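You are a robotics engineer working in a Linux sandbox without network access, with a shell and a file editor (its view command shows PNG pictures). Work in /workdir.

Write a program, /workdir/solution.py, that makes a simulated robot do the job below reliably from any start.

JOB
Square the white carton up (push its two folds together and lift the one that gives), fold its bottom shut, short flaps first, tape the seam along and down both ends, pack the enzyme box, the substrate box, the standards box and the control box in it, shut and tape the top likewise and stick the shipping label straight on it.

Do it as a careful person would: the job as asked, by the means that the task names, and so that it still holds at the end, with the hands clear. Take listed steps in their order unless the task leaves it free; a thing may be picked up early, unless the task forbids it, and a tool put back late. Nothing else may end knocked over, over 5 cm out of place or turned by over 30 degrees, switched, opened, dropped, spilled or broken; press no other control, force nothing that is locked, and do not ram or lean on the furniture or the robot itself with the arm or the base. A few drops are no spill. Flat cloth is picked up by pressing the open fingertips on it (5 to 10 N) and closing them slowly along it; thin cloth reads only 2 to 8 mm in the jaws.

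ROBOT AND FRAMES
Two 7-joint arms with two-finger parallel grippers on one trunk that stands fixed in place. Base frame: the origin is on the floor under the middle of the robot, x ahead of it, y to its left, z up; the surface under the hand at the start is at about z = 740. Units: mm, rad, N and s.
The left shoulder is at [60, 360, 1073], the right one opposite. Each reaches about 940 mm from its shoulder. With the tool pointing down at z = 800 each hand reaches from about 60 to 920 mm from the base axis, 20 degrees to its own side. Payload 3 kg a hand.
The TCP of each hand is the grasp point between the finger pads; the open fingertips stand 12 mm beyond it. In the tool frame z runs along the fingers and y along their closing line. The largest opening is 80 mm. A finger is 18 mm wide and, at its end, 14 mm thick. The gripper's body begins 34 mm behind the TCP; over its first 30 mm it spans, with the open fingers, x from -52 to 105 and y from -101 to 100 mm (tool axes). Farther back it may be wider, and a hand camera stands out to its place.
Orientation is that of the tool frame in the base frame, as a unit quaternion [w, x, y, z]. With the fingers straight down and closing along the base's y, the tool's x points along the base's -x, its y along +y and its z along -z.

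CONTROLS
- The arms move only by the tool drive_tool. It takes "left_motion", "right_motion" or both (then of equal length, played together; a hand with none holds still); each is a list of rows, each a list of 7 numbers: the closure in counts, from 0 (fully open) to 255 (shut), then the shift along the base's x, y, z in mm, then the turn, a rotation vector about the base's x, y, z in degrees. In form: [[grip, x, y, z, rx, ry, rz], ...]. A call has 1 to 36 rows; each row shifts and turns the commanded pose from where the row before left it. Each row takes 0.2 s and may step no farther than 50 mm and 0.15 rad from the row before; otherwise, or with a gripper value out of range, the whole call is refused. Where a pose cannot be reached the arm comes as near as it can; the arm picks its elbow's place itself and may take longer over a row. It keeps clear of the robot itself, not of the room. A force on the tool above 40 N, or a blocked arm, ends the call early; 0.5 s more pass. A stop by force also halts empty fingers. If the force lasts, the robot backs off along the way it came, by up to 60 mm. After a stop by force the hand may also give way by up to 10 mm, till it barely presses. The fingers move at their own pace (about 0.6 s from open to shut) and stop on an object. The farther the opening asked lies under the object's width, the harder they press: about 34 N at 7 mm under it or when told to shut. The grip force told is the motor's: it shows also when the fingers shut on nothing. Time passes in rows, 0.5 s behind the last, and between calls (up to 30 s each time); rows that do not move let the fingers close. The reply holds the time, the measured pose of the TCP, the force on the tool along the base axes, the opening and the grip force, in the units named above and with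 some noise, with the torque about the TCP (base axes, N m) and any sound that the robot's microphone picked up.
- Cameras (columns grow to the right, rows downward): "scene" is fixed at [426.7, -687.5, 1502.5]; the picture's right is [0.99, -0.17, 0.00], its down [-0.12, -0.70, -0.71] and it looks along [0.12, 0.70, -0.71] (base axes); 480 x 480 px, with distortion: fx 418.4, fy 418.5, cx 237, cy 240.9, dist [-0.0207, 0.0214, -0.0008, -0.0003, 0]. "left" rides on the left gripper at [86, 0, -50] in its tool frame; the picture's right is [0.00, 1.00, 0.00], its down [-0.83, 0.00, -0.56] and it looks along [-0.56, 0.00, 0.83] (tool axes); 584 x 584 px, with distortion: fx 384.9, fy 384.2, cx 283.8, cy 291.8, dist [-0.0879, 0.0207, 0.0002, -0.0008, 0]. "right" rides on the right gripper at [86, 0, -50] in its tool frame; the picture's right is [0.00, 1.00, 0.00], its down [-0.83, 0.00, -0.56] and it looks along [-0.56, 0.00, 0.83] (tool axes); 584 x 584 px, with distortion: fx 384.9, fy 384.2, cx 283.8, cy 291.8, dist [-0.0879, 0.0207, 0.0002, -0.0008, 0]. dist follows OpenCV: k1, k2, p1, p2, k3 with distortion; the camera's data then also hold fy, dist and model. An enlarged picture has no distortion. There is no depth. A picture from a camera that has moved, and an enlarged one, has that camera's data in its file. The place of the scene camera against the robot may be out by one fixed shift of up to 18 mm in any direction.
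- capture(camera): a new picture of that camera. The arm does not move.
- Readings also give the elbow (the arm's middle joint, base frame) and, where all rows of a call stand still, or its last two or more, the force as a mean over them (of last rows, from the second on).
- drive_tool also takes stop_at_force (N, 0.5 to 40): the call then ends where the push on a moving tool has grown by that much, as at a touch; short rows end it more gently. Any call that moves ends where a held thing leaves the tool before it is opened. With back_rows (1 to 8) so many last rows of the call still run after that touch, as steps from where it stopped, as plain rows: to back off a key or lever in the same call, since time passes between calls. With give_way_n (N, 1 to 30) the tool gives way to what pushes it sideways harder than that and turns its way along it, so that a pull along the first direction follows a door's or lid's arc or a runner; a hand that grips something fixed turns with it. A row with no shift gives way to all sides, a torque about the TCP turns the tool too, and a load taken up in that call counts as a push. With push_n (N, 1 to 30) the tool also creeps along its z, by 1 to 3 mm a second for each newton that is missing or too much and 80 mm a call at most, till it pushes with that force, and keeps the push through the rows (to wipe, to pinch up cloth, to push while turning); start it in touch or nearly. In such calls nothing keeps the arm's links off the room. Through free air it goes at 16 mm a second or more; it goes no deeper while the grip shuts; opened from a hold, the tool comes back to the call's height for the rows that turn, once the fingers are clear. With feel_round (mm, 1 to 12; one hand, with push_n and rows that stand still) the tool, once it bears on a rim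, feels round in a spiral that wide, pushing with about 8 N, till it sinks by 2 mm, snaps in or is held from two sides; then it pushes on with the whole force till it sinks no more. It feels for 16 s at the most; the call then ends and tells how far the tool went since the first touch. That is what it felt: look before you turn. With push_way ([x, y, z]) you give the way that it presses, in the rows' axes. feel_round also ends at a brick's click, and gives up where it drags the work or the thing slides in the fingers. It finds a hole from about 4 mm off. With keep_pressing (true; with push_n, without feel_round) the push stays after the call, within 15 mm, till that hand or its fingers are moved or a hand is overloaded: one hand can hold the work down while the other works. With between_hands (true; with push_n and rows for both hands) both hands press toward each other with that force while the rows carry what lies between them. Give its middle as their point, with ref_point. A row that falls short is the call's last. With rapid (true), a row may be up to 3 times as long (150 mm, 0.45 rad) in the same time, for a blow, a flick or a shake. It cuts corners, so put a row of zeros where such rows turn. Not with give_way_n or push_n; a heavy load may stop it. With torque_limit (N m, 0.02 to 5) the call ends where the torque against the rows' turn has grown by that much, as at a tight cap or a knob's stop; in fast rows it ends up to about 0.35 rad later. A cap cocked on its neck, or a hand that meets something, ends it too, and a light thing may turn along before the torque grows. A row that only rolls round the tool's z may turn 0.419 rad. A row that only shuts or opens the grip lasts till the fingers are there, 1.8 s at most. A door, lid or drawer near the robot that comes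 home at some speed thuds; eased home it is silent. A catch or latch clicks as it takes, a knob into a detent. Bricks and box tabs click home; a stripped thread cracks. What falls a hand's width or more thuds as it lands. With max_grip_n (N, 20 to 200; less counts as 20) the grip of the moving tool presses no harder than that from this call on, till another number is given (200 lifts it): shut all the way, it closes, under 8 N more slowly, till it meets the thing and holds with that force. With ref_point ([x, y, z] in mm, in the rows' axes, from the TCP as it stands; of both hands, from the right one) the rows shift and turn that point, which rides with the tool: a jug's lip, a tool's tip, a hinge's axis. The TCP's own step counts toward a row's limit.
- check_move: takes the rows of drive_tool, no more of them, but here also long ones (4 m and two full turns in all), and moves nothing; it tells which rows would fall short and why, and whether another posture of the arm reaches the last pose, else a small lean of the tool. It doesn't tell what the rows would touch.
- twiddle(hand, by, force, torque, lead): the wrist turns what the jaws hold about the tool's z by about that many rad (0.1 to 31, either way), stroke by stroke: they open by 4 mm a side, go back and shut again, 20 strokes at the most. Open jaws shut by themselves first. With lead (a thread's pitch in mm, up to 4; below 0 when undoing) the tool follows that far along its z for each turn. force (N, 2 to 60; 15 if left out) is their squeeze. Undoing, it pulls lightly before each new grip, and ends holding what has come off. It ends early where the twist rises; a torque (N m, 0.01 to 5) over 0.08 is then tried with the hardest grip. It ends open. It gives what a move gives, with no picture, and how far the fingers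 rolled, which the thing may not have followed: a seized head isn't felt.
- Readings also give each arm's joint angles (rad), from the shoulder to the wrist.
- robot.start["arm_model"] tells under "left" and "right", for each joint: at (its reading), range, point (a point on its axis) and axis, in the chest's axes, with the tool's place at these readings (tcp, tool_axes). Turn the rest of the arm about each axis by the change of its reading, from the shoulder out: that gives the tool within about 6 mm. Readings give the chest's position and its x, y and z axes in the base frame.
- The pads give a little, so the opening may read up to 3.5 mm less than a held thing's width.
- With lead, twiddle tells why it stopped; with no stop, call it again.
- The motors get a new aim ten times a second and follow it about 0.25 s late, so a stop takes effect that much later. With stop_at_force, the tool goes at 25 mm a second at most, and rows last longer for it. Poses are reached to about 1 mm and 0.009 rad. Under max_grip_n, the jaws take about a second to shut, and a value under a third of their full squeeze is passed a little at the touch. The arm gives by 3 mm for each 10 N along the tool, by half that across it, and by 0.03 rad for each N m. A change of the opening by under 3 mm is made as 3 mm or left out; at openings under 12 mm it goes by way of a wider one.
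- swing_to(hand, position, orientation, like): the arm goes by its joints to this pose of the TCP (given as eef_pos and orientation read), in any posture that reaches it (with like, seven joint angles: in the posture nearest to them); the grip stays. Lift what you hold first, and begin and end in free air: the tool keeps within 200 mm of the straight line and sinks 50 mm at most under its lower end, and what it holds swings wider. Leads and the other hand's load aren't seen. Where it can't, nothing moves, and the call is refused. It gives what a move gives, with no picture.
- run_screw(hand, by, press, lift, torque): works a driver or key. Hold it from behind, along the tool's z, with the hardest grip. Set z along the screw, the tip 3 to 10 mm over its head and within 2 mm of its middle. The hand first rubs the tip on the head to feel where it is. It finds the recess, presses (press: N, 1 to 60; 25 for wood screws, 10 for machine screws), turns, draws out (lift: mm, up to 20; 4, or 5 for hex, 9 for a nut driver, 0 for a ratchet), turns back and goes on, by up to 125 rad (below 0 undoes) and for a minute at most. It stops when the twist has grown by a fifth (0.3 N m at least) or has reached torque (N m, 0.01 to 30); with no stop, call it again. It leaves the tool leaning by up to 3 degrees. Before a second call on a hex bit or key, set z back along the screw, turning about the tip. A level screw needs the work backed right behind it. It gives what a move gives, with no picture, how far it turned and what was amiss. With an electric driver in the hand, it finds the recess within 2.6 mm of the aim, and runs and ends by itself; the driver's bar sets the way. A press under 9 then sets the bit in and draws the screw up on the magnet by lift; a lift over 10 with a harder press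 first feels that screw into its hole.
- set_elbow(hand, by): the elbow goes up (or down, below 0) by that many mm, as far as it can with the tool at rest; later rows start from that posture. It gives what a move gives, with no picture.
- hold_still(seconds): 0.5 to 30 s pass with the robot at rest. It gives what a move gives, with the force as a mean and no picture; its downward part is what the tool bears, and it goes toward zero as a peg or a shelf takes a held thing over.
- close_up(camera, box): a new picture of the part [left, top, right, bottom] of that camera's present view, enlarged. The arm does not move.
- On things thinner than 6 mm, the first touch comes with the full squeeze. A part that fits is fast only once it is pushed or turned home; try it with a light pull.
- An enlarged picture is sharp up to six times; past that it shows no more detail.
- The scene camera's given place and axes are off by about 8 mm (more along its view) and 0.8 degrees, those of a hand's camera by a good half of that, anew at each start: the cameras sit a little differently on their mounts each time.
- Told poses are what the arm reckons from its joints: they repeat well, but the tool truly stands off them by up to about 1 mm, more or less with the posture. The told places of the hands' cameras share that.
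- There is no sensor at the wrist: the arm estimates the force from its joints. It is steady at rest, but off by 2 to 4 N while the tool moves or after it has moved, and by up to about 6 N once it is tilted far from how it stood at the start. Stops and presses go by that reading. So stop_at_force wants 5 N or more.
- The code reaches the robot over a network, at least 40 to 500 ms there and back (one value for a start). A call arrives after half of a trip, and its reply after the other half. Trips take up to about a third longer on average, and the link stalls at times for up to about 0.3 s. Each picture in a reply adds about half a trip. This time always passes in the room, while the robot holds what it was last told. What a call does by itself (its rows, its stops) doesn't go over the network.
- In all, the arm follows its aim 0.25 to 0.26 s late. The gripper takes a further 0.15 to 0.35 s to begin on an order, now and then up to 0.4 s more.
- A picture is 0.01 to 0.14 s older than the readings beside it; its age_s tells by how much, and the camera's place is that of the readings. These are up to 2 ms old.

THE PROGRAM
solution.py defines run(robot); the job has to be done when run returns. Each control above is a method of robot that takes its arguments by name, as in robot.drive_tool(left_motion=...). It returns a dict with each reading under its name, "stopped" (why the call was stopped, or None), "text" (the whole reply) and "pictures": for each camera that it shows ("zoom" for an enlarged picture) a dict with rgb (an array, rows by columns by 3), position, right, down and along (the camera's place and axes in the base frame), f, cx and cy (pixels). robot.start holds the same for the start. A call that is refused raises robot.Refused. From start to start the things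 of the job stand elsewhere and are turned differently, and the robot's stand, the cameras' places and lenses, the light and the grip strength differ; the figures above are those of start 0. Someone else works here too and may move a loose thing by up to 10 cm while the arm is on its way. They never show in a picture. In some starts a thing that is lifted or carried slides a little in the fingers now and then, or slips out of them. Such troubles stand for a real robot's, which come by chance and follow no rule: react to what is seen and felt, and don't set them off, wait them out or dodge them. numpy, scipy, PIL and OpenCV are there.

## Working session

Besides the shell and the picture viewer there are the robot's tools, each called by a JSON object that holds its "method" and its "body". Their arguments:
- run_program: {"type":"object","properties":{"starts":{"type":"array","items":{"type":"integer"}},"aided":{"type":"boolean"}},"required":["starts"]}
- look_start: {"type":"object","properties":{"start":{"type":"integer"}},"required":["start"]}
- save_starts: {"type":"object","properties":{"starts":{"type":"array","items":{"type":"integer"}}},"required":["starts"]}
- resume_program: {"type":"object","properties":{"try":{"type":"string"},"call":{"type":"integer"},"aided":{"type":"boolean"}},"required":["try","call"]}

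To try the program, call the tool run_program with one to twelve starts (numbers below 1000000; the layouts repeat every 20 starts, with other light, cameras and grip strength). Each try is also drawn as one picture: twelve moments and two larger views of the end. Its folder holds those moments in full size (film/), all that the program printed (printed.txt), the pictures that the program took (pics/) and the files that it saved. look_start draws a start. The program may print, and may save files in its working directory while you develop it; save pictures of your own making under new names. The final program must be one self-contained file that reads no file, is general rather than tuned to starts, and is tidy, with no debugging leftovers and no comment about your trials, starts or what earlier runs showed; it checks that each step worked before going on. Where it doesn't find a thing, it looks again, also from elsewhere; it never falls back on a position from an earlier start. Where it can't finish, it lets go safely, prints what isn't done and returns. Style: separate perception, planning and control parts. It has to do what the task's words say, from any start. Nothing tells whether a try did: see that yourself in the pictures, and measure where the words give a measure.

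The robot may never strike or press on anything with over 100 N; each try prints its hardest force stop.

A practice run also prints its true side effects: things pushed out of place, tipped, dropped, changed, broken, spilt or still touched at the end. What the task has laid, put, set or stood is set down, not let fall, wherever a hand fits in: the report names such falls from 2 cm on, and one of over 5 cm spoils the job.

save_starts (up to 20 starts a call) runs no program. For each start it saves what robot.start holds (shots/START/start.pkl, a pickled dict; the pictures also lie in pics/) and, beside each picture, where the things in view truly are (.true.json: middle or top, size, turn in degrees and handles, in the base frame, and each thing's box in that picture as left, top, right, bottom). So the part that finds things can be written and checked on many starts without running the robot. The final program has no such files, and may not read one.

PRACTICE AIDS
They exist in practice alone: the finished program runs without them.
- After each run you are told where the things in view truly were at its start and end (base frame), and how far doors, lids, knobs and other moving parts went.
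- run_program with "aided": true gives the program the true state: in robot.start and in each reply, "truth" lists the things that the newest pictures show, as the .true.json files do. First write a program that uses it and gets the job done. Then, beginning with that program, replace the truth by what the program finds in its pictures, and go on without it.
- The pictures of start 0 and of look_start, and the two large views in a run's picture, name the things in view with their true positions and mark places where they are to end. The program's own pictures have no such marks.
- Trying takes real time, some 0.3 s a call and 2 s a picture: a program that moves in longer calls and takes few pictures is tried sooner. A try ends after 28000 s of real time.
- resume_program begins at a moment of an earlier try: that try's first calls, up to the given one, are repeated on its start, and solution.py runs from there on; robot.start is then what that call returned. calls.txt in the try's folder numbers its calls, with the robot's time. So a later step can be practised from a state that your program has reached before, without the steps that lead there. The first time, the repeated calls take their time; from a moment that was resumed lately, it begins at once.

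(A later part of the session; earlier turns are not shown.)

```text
truly, parts that move: white carton back wall turns from 90 (shut) to 0 (open) degrees: 178 at the start, 45 to 178 on the way, 92.2 at the end; white carton right wall turns from 90 (shut) to 0 (open) degrees: 2 at the start, 2 to 135 on the way, 87.8 at the end; white carton back top flap turns from 90 (shut) to 0 (open) degrees: 0 at the start, -86.7 to 90.3 on the way, 90.1 at the end; white carton right top flap turns from 90 (shut) to 0 (open) degrees: -0 at the start, -0.1 to 149.6 on the way, 90 at the end; white carton back bottom flap turns from 90 (shut) to 0 (open) degrees: 0 at the start, -86 to 90.3 on the way, 90 at the end; white carton right bottom flap turns from 90 (shut) to 0 (open) degrees: -0 at the start, -0 to 153.5 on the way, 89.7 at the end; white carton left bottom flap turns from 90 (shut) to 0 (open) degrees: 0 at the start, 0 to 150.5 on the way, 89.7 at the end; white carton front top flap turns from 90 (shut) to 0 (open) degrees: 0 at the start, -87.5 to 90.3 on the way, 90.2 at the end
label [  4.3  42.8 105. ] 0.6 [844.0, 845.0]

start 75: the program ran to its end; ended at 1750 s after 705 calls; force stops 0; side effects: none; picture: runs/090_start75/film.png
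truly, at the start (base frame, mm): white carton middle [500.0, 70.0, 742.0], turned -90.0 degrees; enzyme box middle [364.0, 362.0, 758.0], turned -82.0 degrees; white carton inside top [455.0, 70.0, 828.0], turned -90.0 degrees; substrate box middle [729.0, 388.0, 759.0], turned -176.0 degrees; standards box middle [570.0, 240.0, 757.0], turned -164.0 degrees; control box middle [688.0, 179.0, 756.0], turned 36.0 degrees; shipping label middle [525.0, -470.0, 815.0], turned -90.0 degrees; white carton back top flap middle [594.0, -100.0, 752.0], turned to 0.0 degrees (shut 90.0, open 0.0); white carton back wall middle [500.0, -100.0, 752.0], turned to 178.0 degrees (shut 90.0, open 0.0); white carton right wall middle [500.0, -135.0, 745.0], turned to 2.0 degrees (shut 90.0, open 0.0); white carton left wall middle [500.0, 105.0, 749.0], turned to 2.0 degrees (shut 90.0, open 0.0); white carton left top flap middle [590.0, 105.0, 749.0], turned to 0.0 degrees (shut 90.0, open 0.0); white carton back bottom flap middle [406.0, -100.0, 752.0], turned to 0.0 degrees (shut 90.0, open 0.0); white carton right bottom flap middle [410.0, -135.0, 745.0], turned to -0.0 degrees (shut 90.0, open 0.0); white carton left bottom flap middle [410.0, 105.0, 749.0], turned to 0.0 degrees (shut 90.0, open 0.0); white carton front top flap middle [594.0, 70.0, 742.0], turned to 0.0 degrees (shut 90.0, open 0.0)
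truly, at the end (base frame, mm): white carton middle [436.0, 78.0, 792.0], turned 78.0 degrees; shipping label middle [481.0, 77.0, 845.0], turned -12.0 degrees; label feeder middle [551.0, -470.0, 777.0], turned -90.0 degrees; blue tape gun middle [512.0, -317.0, 769.0], turned -1.0 degrees; white carton right top flap middle [537.0, 138.0, 839.0], turned to 90.3 degrees (shut 90.0, open 0.0); white carton right wall middle [546.0, 180.0, 792.0], turned to 89.8 degrees (shut 90.0, open 0.0); white carton front top flap middle [479.0, 70.0, 843.0], turned to 90.2 degrees (shut 90.0, open 0.0)
truly, parts that move: white carton back top flap turns from 90 (shut) to 0 (open) degrees: 0 at the start, -85.6 to 90.3 on the way, 90.1 at the end; white carton back wall turns from 90 (shut) to 0 (open) degrees: 178 at the start, 45 to 178 on the way, 90.2 at the end; white carton right wall turns from 90 (shut) to 0 (open) degrees: 2 at the start, 2 to 135 on the way, 89.8 at the end; white carton left wall turns from 90 (shut) to 0 (open) degrees: 2 at the start, 2 to 135 on the way, 89.8 at the end; white carton left top flap turns from 90 (shut) to 0 (open) degrees: 0 at the start, -36.6 to 121.6 on the way, 90 at the end; white carton back bottom flap turns from 90 (shut) to 0 (open) degrees: 0 at the start, -85.7 to 90.3 on the way, 90.1 at the end; white carton right bottom flap turns from 90 (shut) to 0 (open) degrees: -0 at the start, -0 to 150.1 on the way, 89.8 at the end; white carton left bottom flap turns from 90 (shut) to 0 (open) degrees: 0 at the start, 0 to 151.5 on the way, 89.8 at the end
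AGAIN park 37 row 9 (left hand): the held thing left the tool
AGAIN park 55 row 4 (left hand): the held thing left the tool
AGAIN enzyme 291 the enzyme box isn't in the fingers.
AGAIN standards 425 row 6 (left hand): the held thing left the tool
AGAIN tape2 554 row 8 (right hand): the held thing left the tool
label [  5.6  41.4 105. ] -0.2 [844.0, 845.0]

start 76: the program ran to its end; ended at 1530 s after 594 calls; force stops 0; side effects: none; picture: runs/090_start76/film.png
truly, at the start (base frame, mm): white carton middle [461.0, 32.0, 742.0], turned -72.0 degrees; enzyme box middle [596.0, 233.0, 758.0], turned -71.0 degrees; white carton inside top [418.0, 18.0, 828.0], turned -72.0 degrees; substrate box middle [706.0, 419.0, 759.0], turned 120.0 degrees; standards box middle [699.0, 258.0, 757.0], turned 46.0 degrees; control box middle [442.0, 305.0, 756.0], turned -153.0 degrees; shipping label middle [415.0, -490.0, 815.0], turned -124.0 degrees; white carton back top flap middle [602.0, -101.0, 752.0], turned to 0.0 degrees (shut 90.0, open 0.0); white carton back wall middle [513.0, -130.0, 752.0], turned to 178.0 degrees (shut 90.0, open 0.0); white carton right wall middle [524.0, -164.0, 745.0], turned to 2.0 degrees (shut 90.0, open 0.0); blue tape gun middle [610.0, -289.0, 769.0], turned 1.0 degrees; white carton back bottom flap middle [424.0, -159.0, 752.0], turned to 0.0 degrees (shut 90.0, open 0.0); white carton right bottom flap middle [438.0, -191.0, 745.0], turned to -0.0 degrees (shut 90.0, open 0.0); leaflet middle [893.0, -69.0, 873.0], turned -94.0 degrees; white carton front top flap middle [550.0, 60.0, 742.0], turned to 0.0 degrees (shut 90.0, open 0.0); white carton left top flap middle [536.0, 93.0, 749.0], turned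 to 0.0 degrees (shut 90.0, open 0.0)
truly, at the end (base frame, mm): white carton middle [516.0, 154.0, 792.0], turned 0.0 degrees; shipping label middle [528.0, 110.0, 845.0], turned -90.0 degrees; label feeder middle [437.0, -504.0, 777.0], turned -124.0 degrees; blue tape gun middle [612.0, -292.0, 769.0], turned 0.0 degrees; white carton front top flap middle [516.0, 111.0, 843.0], turned to 90.2 degrees (shut 90.0, open 0.0); white carton left top flap middle [440.0, 69.0, 839.0], turned to 90.0 degrees (shut 90.0, open 0.0)
truly, parts that move: white carton back top flap turns from 90 (shut) to 0 (open) degrees: 0 at the start, -86.4 to 90.3 on the way, 90 at the end; white carton back wall turns from 90 (shut) to 0 (open) degrees: 178 at the start, 45 to 178 on the way, 92.3 at the end; white carton right wall turns from 90 (shut) to 0 (open) degrees: 2 at the start, 2 to 135 on the way, 87.7 at the end; white carton back bottom flap turns from 90 (shut) to 0 (open) degrees: 0 at the start, -85.9 to 90.3 on the way, 90 at the end; white carton right bottom flap turns from 90 (shut) to 0 (open) degrees: -0 at the start, -0 to 149.7 on the way, 89.7 at the end; white carton front top flap turns from 90 (shut) to 0 (open) degrees: 0 at the start, -86.1 to 90.3 on the way, 90.2 at the end; white carton left top flap turns from 90 (shut) to 0 (open) degrees: 0 at the start, -36.4 to 120.1 on the way, 90 at the end; white carton left wall turns from 90 (shut) to 0 (open) degrees: 2 at the start, 2 to 135 on the way, 87.7 at the end
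AGAIN park 40 row 5 (left hand): the held thing left the tool
label [  9.1  43.7 105. ] 0.5 [844.0, 845.0]
```

```bash
cd /workdir && wc -l src/*.py && ./p 090_start69 | tail -80
```

```text
    99 src/aid.py
   217 src/arms.py
   223 src/base.py
    18 src/extra.py
   824 src/job.py
   523 src/plan.py
   529 src/see.py
    14 src/truesee.py
  2447 total
  254 squeeze l[ 1 10  2]w80.0q2.3,-0.7,-2.0,2.4,0.7,0.3,-2.0 r[ -1 -10  -1]w79.8q1.3,0.6,-0.9,2.2,1.7,1.1,-2.4 
  swing 263 left [2.1, 0.8, -2.1, 2.3, 0.8, 1.4, -1.7]
  263 carton  535.7 60.1 -0.2 102.8 1.5 -0.2 1.6 -1.5 1.3  s0.68  
open2 264 653.1
  267 spread l[ 0 -4  6]w60.0q-0.7,0.4,0.9,2.4,-0.2,0.5,-1.2 r[-1  2  5]w60.0q1.1,0.4,-0.6,2.2,0.7,0.6,-1.6 
  272 carton  535.1 57.7 0.1 102.8 -44.1 -43.3 0.3 -0.4 1.2  s0.72  
near 273 674.6
  278 near flap l[-2  1  3]w3.0q-0.3,0.7,0.9,1.8,-0.5,0.9,-0.8 r[-1  0  0]w0.0q1.4,0.2,-0.6,2.4,0.4,0.5,-1.0 
  284 carton  535.5 60.3 -1.2 102.8 -42.8 -43.2 -35.6 -0.4 1.1  s0.74  
enzyme 285 699.9
  swing 288 left [-1.3, -0.7, 1.0, 2.4, 0.6, 1.3, -0.7]
  290 box enzyme 448.9 550.1 100.3 (70, 45, 36)  s0.78 [(0.86), (0.21), (0.13)] 
  heard 296 thud
  STOP 296 stopped in row 8 (left hand): the held thing left the tool; the commanded pose is now the  [492. 241. 987.] [ 481. -432. 1081.]
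AGAIN enzyme 298 row 8 (left hand): the held thing left the tool
  298  l[ 0 -1  2]w66.9q0.2,0.0,0.1,2.2,-0.3,1.3,-1.1 r[ 1  0 -2]w80.0q0.7,-0.5,-0.8,2.4,-0.4,1.2,0.2 
  307 carton  536.5 60.7 -1.2 102.8 -44.1 -43.2 -36.6 0.4 0.6  s0.74  
  311 carton  535.1 60.7 -1.2 102.8 -44.1 -43.3 -35.5 -0.6 1.1  s0.73  
  unseen 317 find_box the enzyme box isn't to be seen 0
  unseen 321 find_box the enzyme box isn't to be seen 0
  339 box enzyme 460.3 260.9 96.5 (70, 45, 36)  s0.66 [(0.73), (0.48), (0.12)] 
  341 box enzyme 459.5 262.1 96.7 (70, 45, 36)  s0.73 [(0.81), (0.25), (0.31)] 
  unseen 343 find_box the enzyme box isn't to be seen 0.29
  361 box enzyme 459.6 260.8 96.5 (70, 45, 36)  s0.67 [(0.75), (0.34), (0.11)] 
  STOP 363 stopped in row 2 (left hand): the force on the tool changed by as much as was asked; the c [459. 259. 798.] [ 479. -431. 1082.]
AGAIN enzyme 363 row 2 (left hand): the force on the tool changed by as much as was asked
  363  l[-1 -1  6]w64.8q0.2,0.2,0.1,2.7,0.0,0.2,1.9 r[0 1 1]w80.0q0.5,-0.5,-0.6,2.4,-0.3,1.1,0.1 
  372 carton  531.4 66.6 -4.3 102.8 -44.2 -42.8 -35.6 -0.4 1.1  s0.75  
  376 carton  531.2 66.9 -4.3 102.8 -44.1 -43.0 -35.1 -0.6 1.1  s0.76  
  unseen 382 find_box the enzyme box isn't to be seen 0
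  386 box enzyme 459.7 261.9 96.8 (70, 45, 36)  s0.76 [(0.84), (0.17), (0.25)] 
  388 box enzyme 459.8 261.1 96.9 (70, 45, 36)  s0.93 [(1.01), (0.19), (0.22)] 
  STOP 390 stopped in row 2 (left hand): the force on the tool changed by as much as was asked; the c [461. 260. 801.] [ 480. -433. 1080.]
AGAIN enzyme 390 row 2 (left hand): the force on the tool changed by as much as was asked
  390  l[ 0 -1  3]w64.8q0.6,0.3,-0.3,2.7,0.3,0.3,1.7 r[-1  0 -1]w80.0q0.3,-0.4,-0.4,2.4,-0.2,1.1,-0.0 
  swing 396 left [0.8, -0.6, -0.9, 2.4, -0.5, 1.2, 0.2]
  400 carton  559.2 51.1 -18.1 102.8 -42.5 -42.8 -35.1 -0.8 1.3  s0.76  
  404 carton  559.0 51.2 -18.1 102.8 -42.6 -42.8 -34.9 -1.2 1.4  s0.74  
  unseen 410 find_box the enzyme box isn't to be seen 0
  414 box enzyme 459.6 262.1 97.0 (70, 45, 36)  s0.81 [(0.88), (0.22), (0.27)] 
  416 box enzyme 460.1 260.6 96.9 (70, 45, 36)  s0.91 [(0.99), (0.18), (0.29)] 
  STOP 418 stopped in row 2 (left hand): the force on the tool changed by as much as was asked; the c [460. 261. 796.] [ 481. -432. 1081.]
AGAIN enzyme 418 row 2 (left hand): the force on the tool changed by as much as was asked
  418  l[-1  0  3]w64.8q0.2,0.2,0.0,2.7,0.0,0.2,1.9 r[0 1 0]w80.0q0.2,-0.4,-0.3,2.4,-0.1,1.1,-0.1 
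  426 carton  554.5 59.9 -20.8 102.8 -41.6 -43.0 -34.8 -1.1 1.2  s0.73  
  430 carton  554.8 59.5 -20.8 102.8 -41.5 -42.9 -35.1 -0.9 1.4  s0.74  
  unseen 436 find_box the enzyme box isn't to be seen 0
  440 box enzyme 459.8 262.0 96.9 (70, 45, 36)  s0.75 [(0.83), (0.25), (0.29)] 
  unseen 442 find_box the enzyme box isn't to be seen 0.37
  swing 461 left [0.8, -0.6, -0.9, 2.4, -0.5, 1.2, 0.2]
  461 box enzyme 457.7 269.1 103.0 (70, 45, 36)  s0.70 [(0.76), (0.4), (0.18)] 
  STOP 463 stopped in row 2 (left hand): the force on the tool changed by as much as was asked; the c [458. 268. 801.] [ 478. -432. 1080.]
AGAIN enzyme 463 row 2 (left hand): the force on the tool changed by as much as was asked
  463  l[-1  0  4]w64.8q0.2,0.2,0.0,2.7,0.0,0.2,2.0 r[0 0 0]w80.0q-0.0,-0.4,-0.1,2.4,-0.1,1.1,-0.1 
  471 carton  542.4 20.3 -21.6 102.8 -41.6 -45.6 -34.2 -1.3 1.2  s0.73  
  475 carton  542.7 20.6 -21.5 102.8 -41.8 -42.9 -34.3 -0.9 1.2  s0.74  
  unseen 481 find_box the enzyme box isn't to be seen 0
  485 box enzyme 457.0 270.0 102.2 (70, 45, 36)  s0.77 [(0.85), (0.24), (0.34)] 
  487 box enzyme 457.0 268.5 101.8 (70, 45, 36)  s0.91 [(0.99), (0.28), (0.18)] 
  STOP 489 stopped in row 2 (left hand): the force on the tool changed by as much as was asked; the c [458. 269. 791.] [ 480. -432. 1080.]
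AGAIN enzyme 489 row 2 (left hand): the force on the tool changed by as much as was asked
  489  l[ 2 -2  6]w64.8q0.5,0.3,-0.2,2.7,0.4,0.2,1.7 r[0 1 0]w80.0q-0.2,-0.4,0.0,2.4,0.0,1.1,-0.2 
  497 carton  541.2 46.0 -28.1 102.8 -43.8 -42.2 -34.9 -1.2 0.5  s0.74  
  501 carton  541.5 46.3 -28.1 102.8 -42.3 -42.5 -34.5 -1.2 0.7  s0.72  
  unseen 507 find_box the enzyme box isn't to be seen 0
  swing 510 left [0.8, -0.6, -0.9, 2.4, -0.5, 1.2, 0.2]
  512 box enzyme 456.9 269.6 101.9 (70, 45, 36)  s0.74 [(0.82), (0.18), (0.26)] 
  514 box enzyme 456.9 268.6 101.9 (70, 45, 36)  s0.88 [(0.96), (0.22), (0.11)] 
  STOP 516 stopped in row 2 (left hand): the force on the tool changed by as much as was asked; the c [458. 268. 796.] [ 480. -432. 1080.]
AGAIN enzyme 516 row 2 (left hand): the force on the tool changed by as much as was asked
  516  l[-1 -1  2]w64.8q0.1,0.2,0.1,2.7,-0.1,0.2,2.1 r[-1  1  1]w80.0q-0.4,-0.4,0.2,2.4,0.1,1.1,-0.2 
  524 carton  540.4 52.5 -28.6 102.8 -42.6 -42.5 -34.8 -1.2 0.7  s0.73  
  528 carton  540.6 52.5 -28.6 102.8 -42.6 -42.5 -34.9 -1.1 0.9  s0.72  
  unseen 534 find_box the enzyme box isn't to be seen 0
  538 box enzyme 457.1 269.7 101.8 (70, 45, 36)  s0.72 [(0.8), (0.15), (0.26)] 
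  540 box enzyme 457.0 268.6 101.8 (70, 45, 36)  s0.85 [(0.93), (0.24), (0.26)] 
  STOP 542 stopped in row 2 (left hand): the force on the tool changed by as much as was asked; the c [458. 268. 790.] [ 480. -432. 1080.]
AGAIN enzyme 542 row 2 (left hand): the force on the tool changed by as much as was asked
  542  l[ 0 -1  2]w64.8q0.5,0.3,-0.2,2.7,0.4,0.2,1.7 r[ 0  1 -1]w80.0q-0.5,-0.4,0.3,2.4,0.1,1.1,-0.3 
FAILED enzyme
```

```bash
cd /workdir && ./p 090_start70 | head -120
```

```text
survey 1 1.3
  19 gun  605.3 -279.0 -8.5 plate 0.0  s0.00 {'plate': (0.81)} 
  19 tube  598.6 98.8 -33.5 2.0  s0.78  
  19 label  658.9 -443.9 -1.8  s0.85  
  19 box enzyme 414.7 235.6 152.4 (70, 45, 36)  s0.77 [(0.83), (0.55), 0] 
  19 box substrate 617.5 332.1 87.6 (80, 50, 38)  s0.73 [(0.81), (0.36), 0] 
  19 box standards 429.0 455.0 113.2 (75, 42, 34)  s0.70 [(0.77), (0.49), (0.15)] 
  19 box control 763.4 226.3 40.0 (60, 40, 32)  s0.79 [(0.87), (0.59), (0.37)] 
park 20 37.8
  22 box standards 429.0 454.7 114.5 (75, 42, 34)  s0.81 [(0.87), (0.26), (0.17)] 
  31 box substrate 618.3 332.7 88.3 (80, 50, 38)  s0.54 [(0.62), (0.12), (0.15)] 
  40 box enzyme 415.9 234.5 153.9 (70, 45, 36)  s0.86 [(0.93), (0.12), (0.25)] 
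  49 box control 763.5 225.7 39.5 (60, 40, 32)  s0.74 [(0.81), (0.37), (0.36)] 
flat 57 120.3
  61 tube  598.5 99.6 -33.4 2.0  s0.80  
  64 drag l[-1  2 10]w60.2q0.1,0.8,0.3,1.8,-0.4,0.6,0.0 r[-2 -2 11]w59.8q0.5,0.5,0.0,2.3,-0.0,0.3,1.1 
  70 tube  521.8 159.1 0.1 2.0  s0.79  
square 71 152.4
  74 down l[-1  0  1]w49.9q0.1,0.5,0.0,2.5,-0.1,0.2,-1.4 r[1 0 0]w80.0q0.2,0.5,0.3,2.3,0.3,0.2,0.2 
  77 press l[ 4 10 -6]w49.9q-0.9,0.8,1.0,2.5,0.3,0.2,-1.9 r[-1 -3 25]w80.0q0.4,0.2,0.2,2.2,0.2,0.6,0.4 
  81 over l[-1 -2  2]w49.9q-2.2,0.3,2.2,2.4,-0.3,1.0,-1.3 r[-1  2  4]w80.0q0.6,0.5,0.2,1.8,-0.1,0.8,0.9 
  swing 88 left [-1.9, 0.7, 2.3, 2.4, -0.4, 1.2, -0.6]
  88 tube  519.3 51.3 0.2 90.4  s0.74  
stand 89 228.2
  93 ahead l[0 0 3]w80.0q0.3,-0.4,-0.4,2.4,-0.2,1.1,-0.0 r[1 1 3]w40.0q-0.2,-0.3,1.5,2.6,-1.7,1.2,1.0 
  96 pinch l[1 1 4]w80.0q0.3,-0.4,-0.4,2.4,-0.2,1.1,-0.0 r[1 2 3]w3.2q-0.9,-0.7,2.1,2.4,-1.7,0.9,1.4 
  98 stood l[0 0 2]w80.0q0.3,-0.4,-0.4,2.4,-0.2,1.1,-0.0 r[1 2 0]w3.2q-0.7,0.5,1.4,2.1,-0.7,1.0,1.1 
  swing 104 right [-0.7, 1.1, 1.7, 1.5, -0.8, 1.6, -1.2]
  104 carton  521.7 60.6 -0.2 187.0 -0.3 0.1 -0.9 -0.5 -0.7  s0.66  
open1 105 270.7
  108 spread l[ 1 -2  6]w60.2q0.9,-0.0,-0.6,2.5,0.3,0.7,-1.5 r[0 4 4]w60.2q-0.8,0.4,1.3,2.3,-0.4,0.7,-0.8 
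  swing 114 right [-0.7, 0.7, 1.4, 1.6, -0.4, 1.4, -1.5]
  114 carton  521.0 61.7 0.1 187.0 -40.8 -42.2 -0.5 0.1 -1.3  s0.70  
short1 115 288.6
  swing 117 left [0.7, 0.4, -0.6, 1.5, 0.1, 1.3, -1.5]
  swing 118 right [-0.9, 0.2, 2.0, 2.1, -0.3, 1.3, -0.3]
  119 ready l[1 0 2]w80.0q-0.2,0.9,1.1,1.2,-0.9,1.6,-0.8 r[1 2 0]w80.0q1.3,-0.1,-0.3,2.2,-0.1,1.2,-0.5 
  122 short l[-4  0  2]w80.0q-0.3,1.0,1.1,1.6,-1.0,1.3,-0.6 r[4 2 0]w80.0q1.2,0.2,-0.3,2.2,-0.0,0.8,-0.6 
  swing 129 left [-1.8, 0.9, 2.2, 2.4, -0.6, 1.2, -0.5]
  129 carton  520.0 62.8 -1.9 187.0 -40.8 -42.2 90.0 91.6 -2.6  s0.72  
long1 130 334.0
  135 long l[-1 -2 23]w69.8q2.2,-0.4,-1.8,2.4,0.5,0.5,-1.7 r[ 2  2 16]w69.8q1.3,0.3,-0.7,2.2,1.2,0.7,-1.9 
  141 carton  520.8 68.9 -2.2 187.0 53.2 52.8 90.0 91.6 -1.8  s0.61  
tape1 142 366.6
  144 touching l[ 1  1 12]w44.8q0.3,-0.1,0.3,2.6,-0.6,0.3,1.2 r[1 0 0]w80.0q1.0,0.4,-0.8,1.5,0.5,1.5,-2.0 
  147 held -4.5 l[ 1  2 18]w44.8q0.3,-0.1,0.3,2.6,-0.6,0.3,1.2 r[1 0 0]w80.0q1.0,0.4,-0.8,1.5,0.5,1.5,-2.0 
  149 carton  520.9 71.2 -2.4 187.0 90.0 90.0 90.0 91.6 -1.8  s0.65  
  153 gun  605.0 -279.2 -8.4 plate 0.0  s0.00 {'plate': (0.85)} 
  157 gripped l[ 0  1 17]w45.1q0.3,-0.1,0.3,2.6,-0.6,0.3,1.2 r[0 2 3]w23.0q0.6,0.6,-0.5,2.1,0.4,0.9,0.1 
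  158 raised l[ 0  2 17]w45.1q0.3,-0.1,0.3,2.6,-0.6,0.3,1.2 r[-1  0 -3]w21.8q-0.1,0.6,-0.3,2.1,1.5,2.1,0.4 
  roller_offset 161 [ -8 -14] s0.96 87
  roller_offset 163 [  0 -14] s0.96 90
  roller_offset 165 [ -1 -13] s0.85 90
  roller_offset 167 [  0 -14] s0.67 89
AGAIN tape1 167 the roller doesn't come in line with the seam.
  167  l[ 0  2 17]w45.1q0.3,-0.1,0.3,2.6,-0.6,0.3,1.2 r[-1  1 -3]w22.1q0.3,0.6,0.1,1.6,2.1,1.5,0.9 
  STOP 173 stopped in row 6 (right hand): the force on the tool passed its limit at 40 N (the reading [447.  70. 945.] [ 560. -292. 1048.]
AGAIN tape1 173 row 6 (right hand): force at 40 N
  173  l[2 0 8]w45.4q0.3,-0.1,0.3,2.6,-0.6,0.3,1.2 r[-1  1 -1]w21.8q-0.1,0.4,-0.3,2.2,1.6,2.1,0.6 
  STOP 179 stopped in row 6 (right hand): the force on the tool passed its limit at 48 N (the reading [449.  70. 947.] [ 565. -289. 1045.]
AGAIN tape1 179 row 6 (right hand): force at 48 N
  179  l[4 1 6]w45.4q0.3,-0.1,0.3,2.6,-0.6,0.3,1.2 r[ 2  3 14]w22.1q-0.1,0.4,-0.3,2.2,1.6,2.1,0.6 
  STOP 185 stopped in row 7 (right hand): the held thing left the tool; the commanded pose is now the [447.  69. 950.] [ 557. -291.  960.]
AGAIN tape1 185 row 7 (right hand): the held thing left the tool
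  185  l[1 2 8]w43.2q0.3,-0.1,0.3,2.6,-0.6,0.3,1.2 r[-1  0  3]w0.0q-0.1,0.6,-0.2,2.1,1.5,2.1,0.4 
  194 carton  521.5 68.6 -2.1 187.0 53.7 53.8 90.0 91.6 -2.2  s0.61  
  200 gun  503.7 -220.8 -158.8 roll 0.0  s0.00 {'plate': (0.26), 'hub': (0.32), 'roll': (0.79), 'tape': (0.43), 'roller': (0.58)} 
  203 gun  503.0 -221.3 -158.6 roll -0.7  s0.00 {'plate': (0.36), 'hub': (0.29), 'roll': (0.8), 'tape': (0.79), 'roller': (0.42)} 
  225 carton  521.7 108.7 -0.4 187.0 53.6 54.0 90.0 91.6 -1.8  s0.60  
  232 gun  503.0 -221.6 -158.5 roll -0.7  s0.00 {'plate': (0.36), 'hub': (0.29), 'roll': (0.8), 'tape': (0.8), 'roller': (0.42)} 
  241 relay l[0 1 2]w79.7q0.3,-0.4,-0.4,2.4,-0.2,1.1,-0.0 r[2 1 1]w34.2q0.0,0.7,0.2,2.0,-0.3,0.5,0.1 
  246 relaid l[0 0 2]w79.7q0.3,-0.4,-0.4,2.4,-0.2,1.1,-0.0 r[ 0  0 -3]w33.9q2.0,0.9,-1.4,2.5,2.3,0.6,-3.3 
  swing 250 right [2.5, 0.9, -2.1, 2.7, 1.6, 0.6, -2.9]
  253 gun  621.9 -196.0 -9.1 plate 0.0  s0.00 {'plate': (0.84)} 
  259 gun  621.8 -196.0 -9.1 plate 0.0  s0.00 {'plate': (0.85)} 
  268 relay l[0 1 1]w79.7q0.3,-0.4,-0.4,2.4,-0.2,1.1,-0.0 r[-1  2  4]w23.0q0.2,0.6,0.1,1.9,-0.0,0.9,0.5 
  269 relaid l[-1  2  1]w79.7q0.3,-0.4,-0.4,2.4,-0.2,1.1,-0.0 r[2 5 4]w22.4q0.1,0.5,0.1,2.1,-0.0,0.9,0.3 
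  275 gun  604.7 -280.5 -8.5 plate 0.0  s0.00 {'plate': (0.85)} 
  295 carton  519.5 60.1 0.1 187.0 53.6 53.7 90.0 91.6 -1.5  s0.59  
  299 touching l[ 2  0 11]w44.8q0.4,-0.0,0.2,2.6,-0.6,0.4,1.2 r[1 0 1]w80.0q-0.2,-0.4,0.0,2.4,0.0,1.1,-0.2 
  302 held -4.5 l[ 2  0 17]w44.8q0.4,-0.0,0.2,2.6,-0.6,0.4,1.2 r[1 0 1]w80.0q-0.2,-0.4,0.0,2.4,0.0,1.1,-0.2 
  304 carton  516.2 63.7 -0.2 187.0 90.0 90.0 90.0 91.6 -1.5  s0.60  {'x': -3.8}
  off 304 tape1 find_carton {'x': -3.8}
  308 gun  604.6 -280.4 -8.4 plate 0.0  s0.00 {'plate': (0.85)} 
  312 gripped l[ 1  0 18]w45.1q0.4,-0.0,0.2,2.6,-0.6,0.4,1.2 r[0 3 3]w23.0q-0.2,0.6,0.3,2.1,-0.2,0.9,0.5 
  313 raised l[ 1  1 18]w45.1q0.4,-0.0,0.2,2.6,-0.6,0.4,1.2 r[-1  1 -3]w21.8q-0.9,0.7,0.6,2.1,1.2,1.7,0.5 
  heard 315 thud, thud
  STOP 315 stopped in row 9 (right hand): the held thing left the tool; the commanded pose is now the [446.  59. 946.] [ 698.   27. 1142.]
AGAIN tape1 315 row 9 (right hand): the held thing left the tool
  315  l[ 2  3 10]w45.1q0.4,-0.0,0.2,2.6,-0.6,0.4,1.2 r[-1  2  2]w0.0q-0.3,0.8,0.8,1.6,1.6,1.2,0.8 
  325 carton  517.6 61.5 -0.1 187.0 53.9 53.5 90.0 91.6 -2.2  s0.57  
  swing 328 right [-0.9, -0.5, 0.7, 2.4, 0.3, 1.1, -0.4]
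  unseen 332 find_gun the tape gun isn't to be seen 0
  350 gun  859.8 77.7 103.3 plate 0.0  s0.00 {'plate': (0.8)} {'x': 199.8, 'y': 355.7, 'yaw': -172.7}
  off 350 tape1 find_gun {'x': 199.8, 'y': 355.7, 'yaw': -172.7}
  353 gun  859.8 77.9 103.3 plate 0.0  s0.00 {'plate': (0.82)} 
  short 374 right 18 [0.48, 0.99, 0.62, 0.52, -0.24, 1.65, -1.26]
  376 carton  518.5 340.8 -0.2 187.0 53.2 54.1 90.0 91.6 -1.3  s0.58  
  383 gun  859.7 77.9 103.2 plate 0.0  s0.00 {'plate': (0.82)} 
  swing 404 left [1.0, -0.7, -1.0, 2.4, -0.6, 1.3, 0.3]
  407 gun  547.5 -150.6 106.8 plate 0.0  s0.00 {'plate': (0.84)} 
  414 gun  547.7 -150.9 106.7 plate 0.0  s0.00 {'plate': (0.84)} 
  423 relay l[2 0 1]w80.0q-0.1,-0.4,-0.1,2.4,-0.0,1.1,-0.2 r[-1  0  3]w23.0q0.1,0.5,0.3,2.2,-1.0,0.6,-0.6 
  425 relaid l[1 0 1]w80.0q-0.1,-0.4,-0.1,2.4,-0.0,1.1,-0.2 r[-4  4 12]w22.1q-0.1,0.6,0.2,2.1,-0.1,0.9,0.4 
  431 gun  604.6 -281.0 -8.4 plate 0.0  s0.00 {'plate': (0.85)} 
  452 carton  515.9 59.0 -1.4 187.0 52.4 53.2 90.0 91.6 -1.9  s0.58  
  458 touching l[ 2  1 10]w44.8q0.0,-0.1,0.7,2.6,-0.6,0.3,1.2 r[ 2  1 -1]w80.0q-0.4,-0.4,0.2,2.4,0.1,1.1,-0.2 
  460 held -3.0 l[ 0  2 16]w44.5q0.0,-0.1,0.7,2.6,-0.6,0.3,1.2 r[ 2  1 -1]w80.0q-0.4,-0.4,0.2,2.4,0.1,1.1,-0.2 
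  462 carton  514.3 62.7 -1.4 187.0 90.0 90.0 90.0 91.6 -1.9  s0.66  {'x': -3.6}
  off 462 tape1 find_carton {'x': -3.6}
  466 gun  604.7 -281.0 -8.4 plate 0.0  s0.00 {'plate': (0.85)} 
  470 gripped l[ 1  0 16]w44.8q0.0,-0.1,0.7,2.6,-0.6,0.3,1.2 r[-1  2  4]w23.4q-0.3,0.6,0.4,2.1,-0.3,0.9,0.5 
  471 raised l[ 0  1 17]w44.8q0.0,-0.1,0.7,2.6,-0.6,0.3,1.2 r[ 0  2 -2]w21.8q-1.1,0.8,0.8,2.1,1.1,1.6,0.6 
  roller_offset 474 [-1  0] s0.96 90
  475 free l[ 0  0 17]w44.8q0.0,-0.1,0.7,2.6,-0.6,0.3,1.2 r[-1  1 -2]w21.8q-0.4,1.0,1.0,1.6,1.5,1.1,0.7 
  476 up l[-3  0 18]w44.8q0.0,-0.1,0.7,2.6,-0.6,0.3,1.2 r[ 5  0 -4]w22.7q-0.5,0.9,1.0,1.7,1.6,1.1,0.6 rip3
  477 edge l[-1  0 16]w44.8q0.0,-0.1,0.7,2.6,-0.6,0.3,1.2 r[-1  2 -2]w21.8q-0.5,0.8,1.1,1.7,1.6,1.1,0.7 rip1
  484 top 10 l[ 0 -1 16]w45.1q0.0,-0.1,0.7,2.6,-0.6,0.3,1.2 r[0 1 6]w21.8q-0.4,0.9,1.0,1.7,1.6,1.0,0.9 
  485 top l[ 0  0 15]w45.1q0.0,-0.1,0.7,2.6,-0.6,0.3,1.2 r[1 1 8]w21.8q-0.6,0.8,1.1,1.9,1.7,1.0,0.7 rip2
  488 end l[0 0 1]w45.4q0.1,-0.4,0.0,2.9,-0.1,0.3,0.3 r[-2  1 -2]w21.8q-0.9,0.6,1.5,2.4,2.0,1.1,0.4 rip4
```

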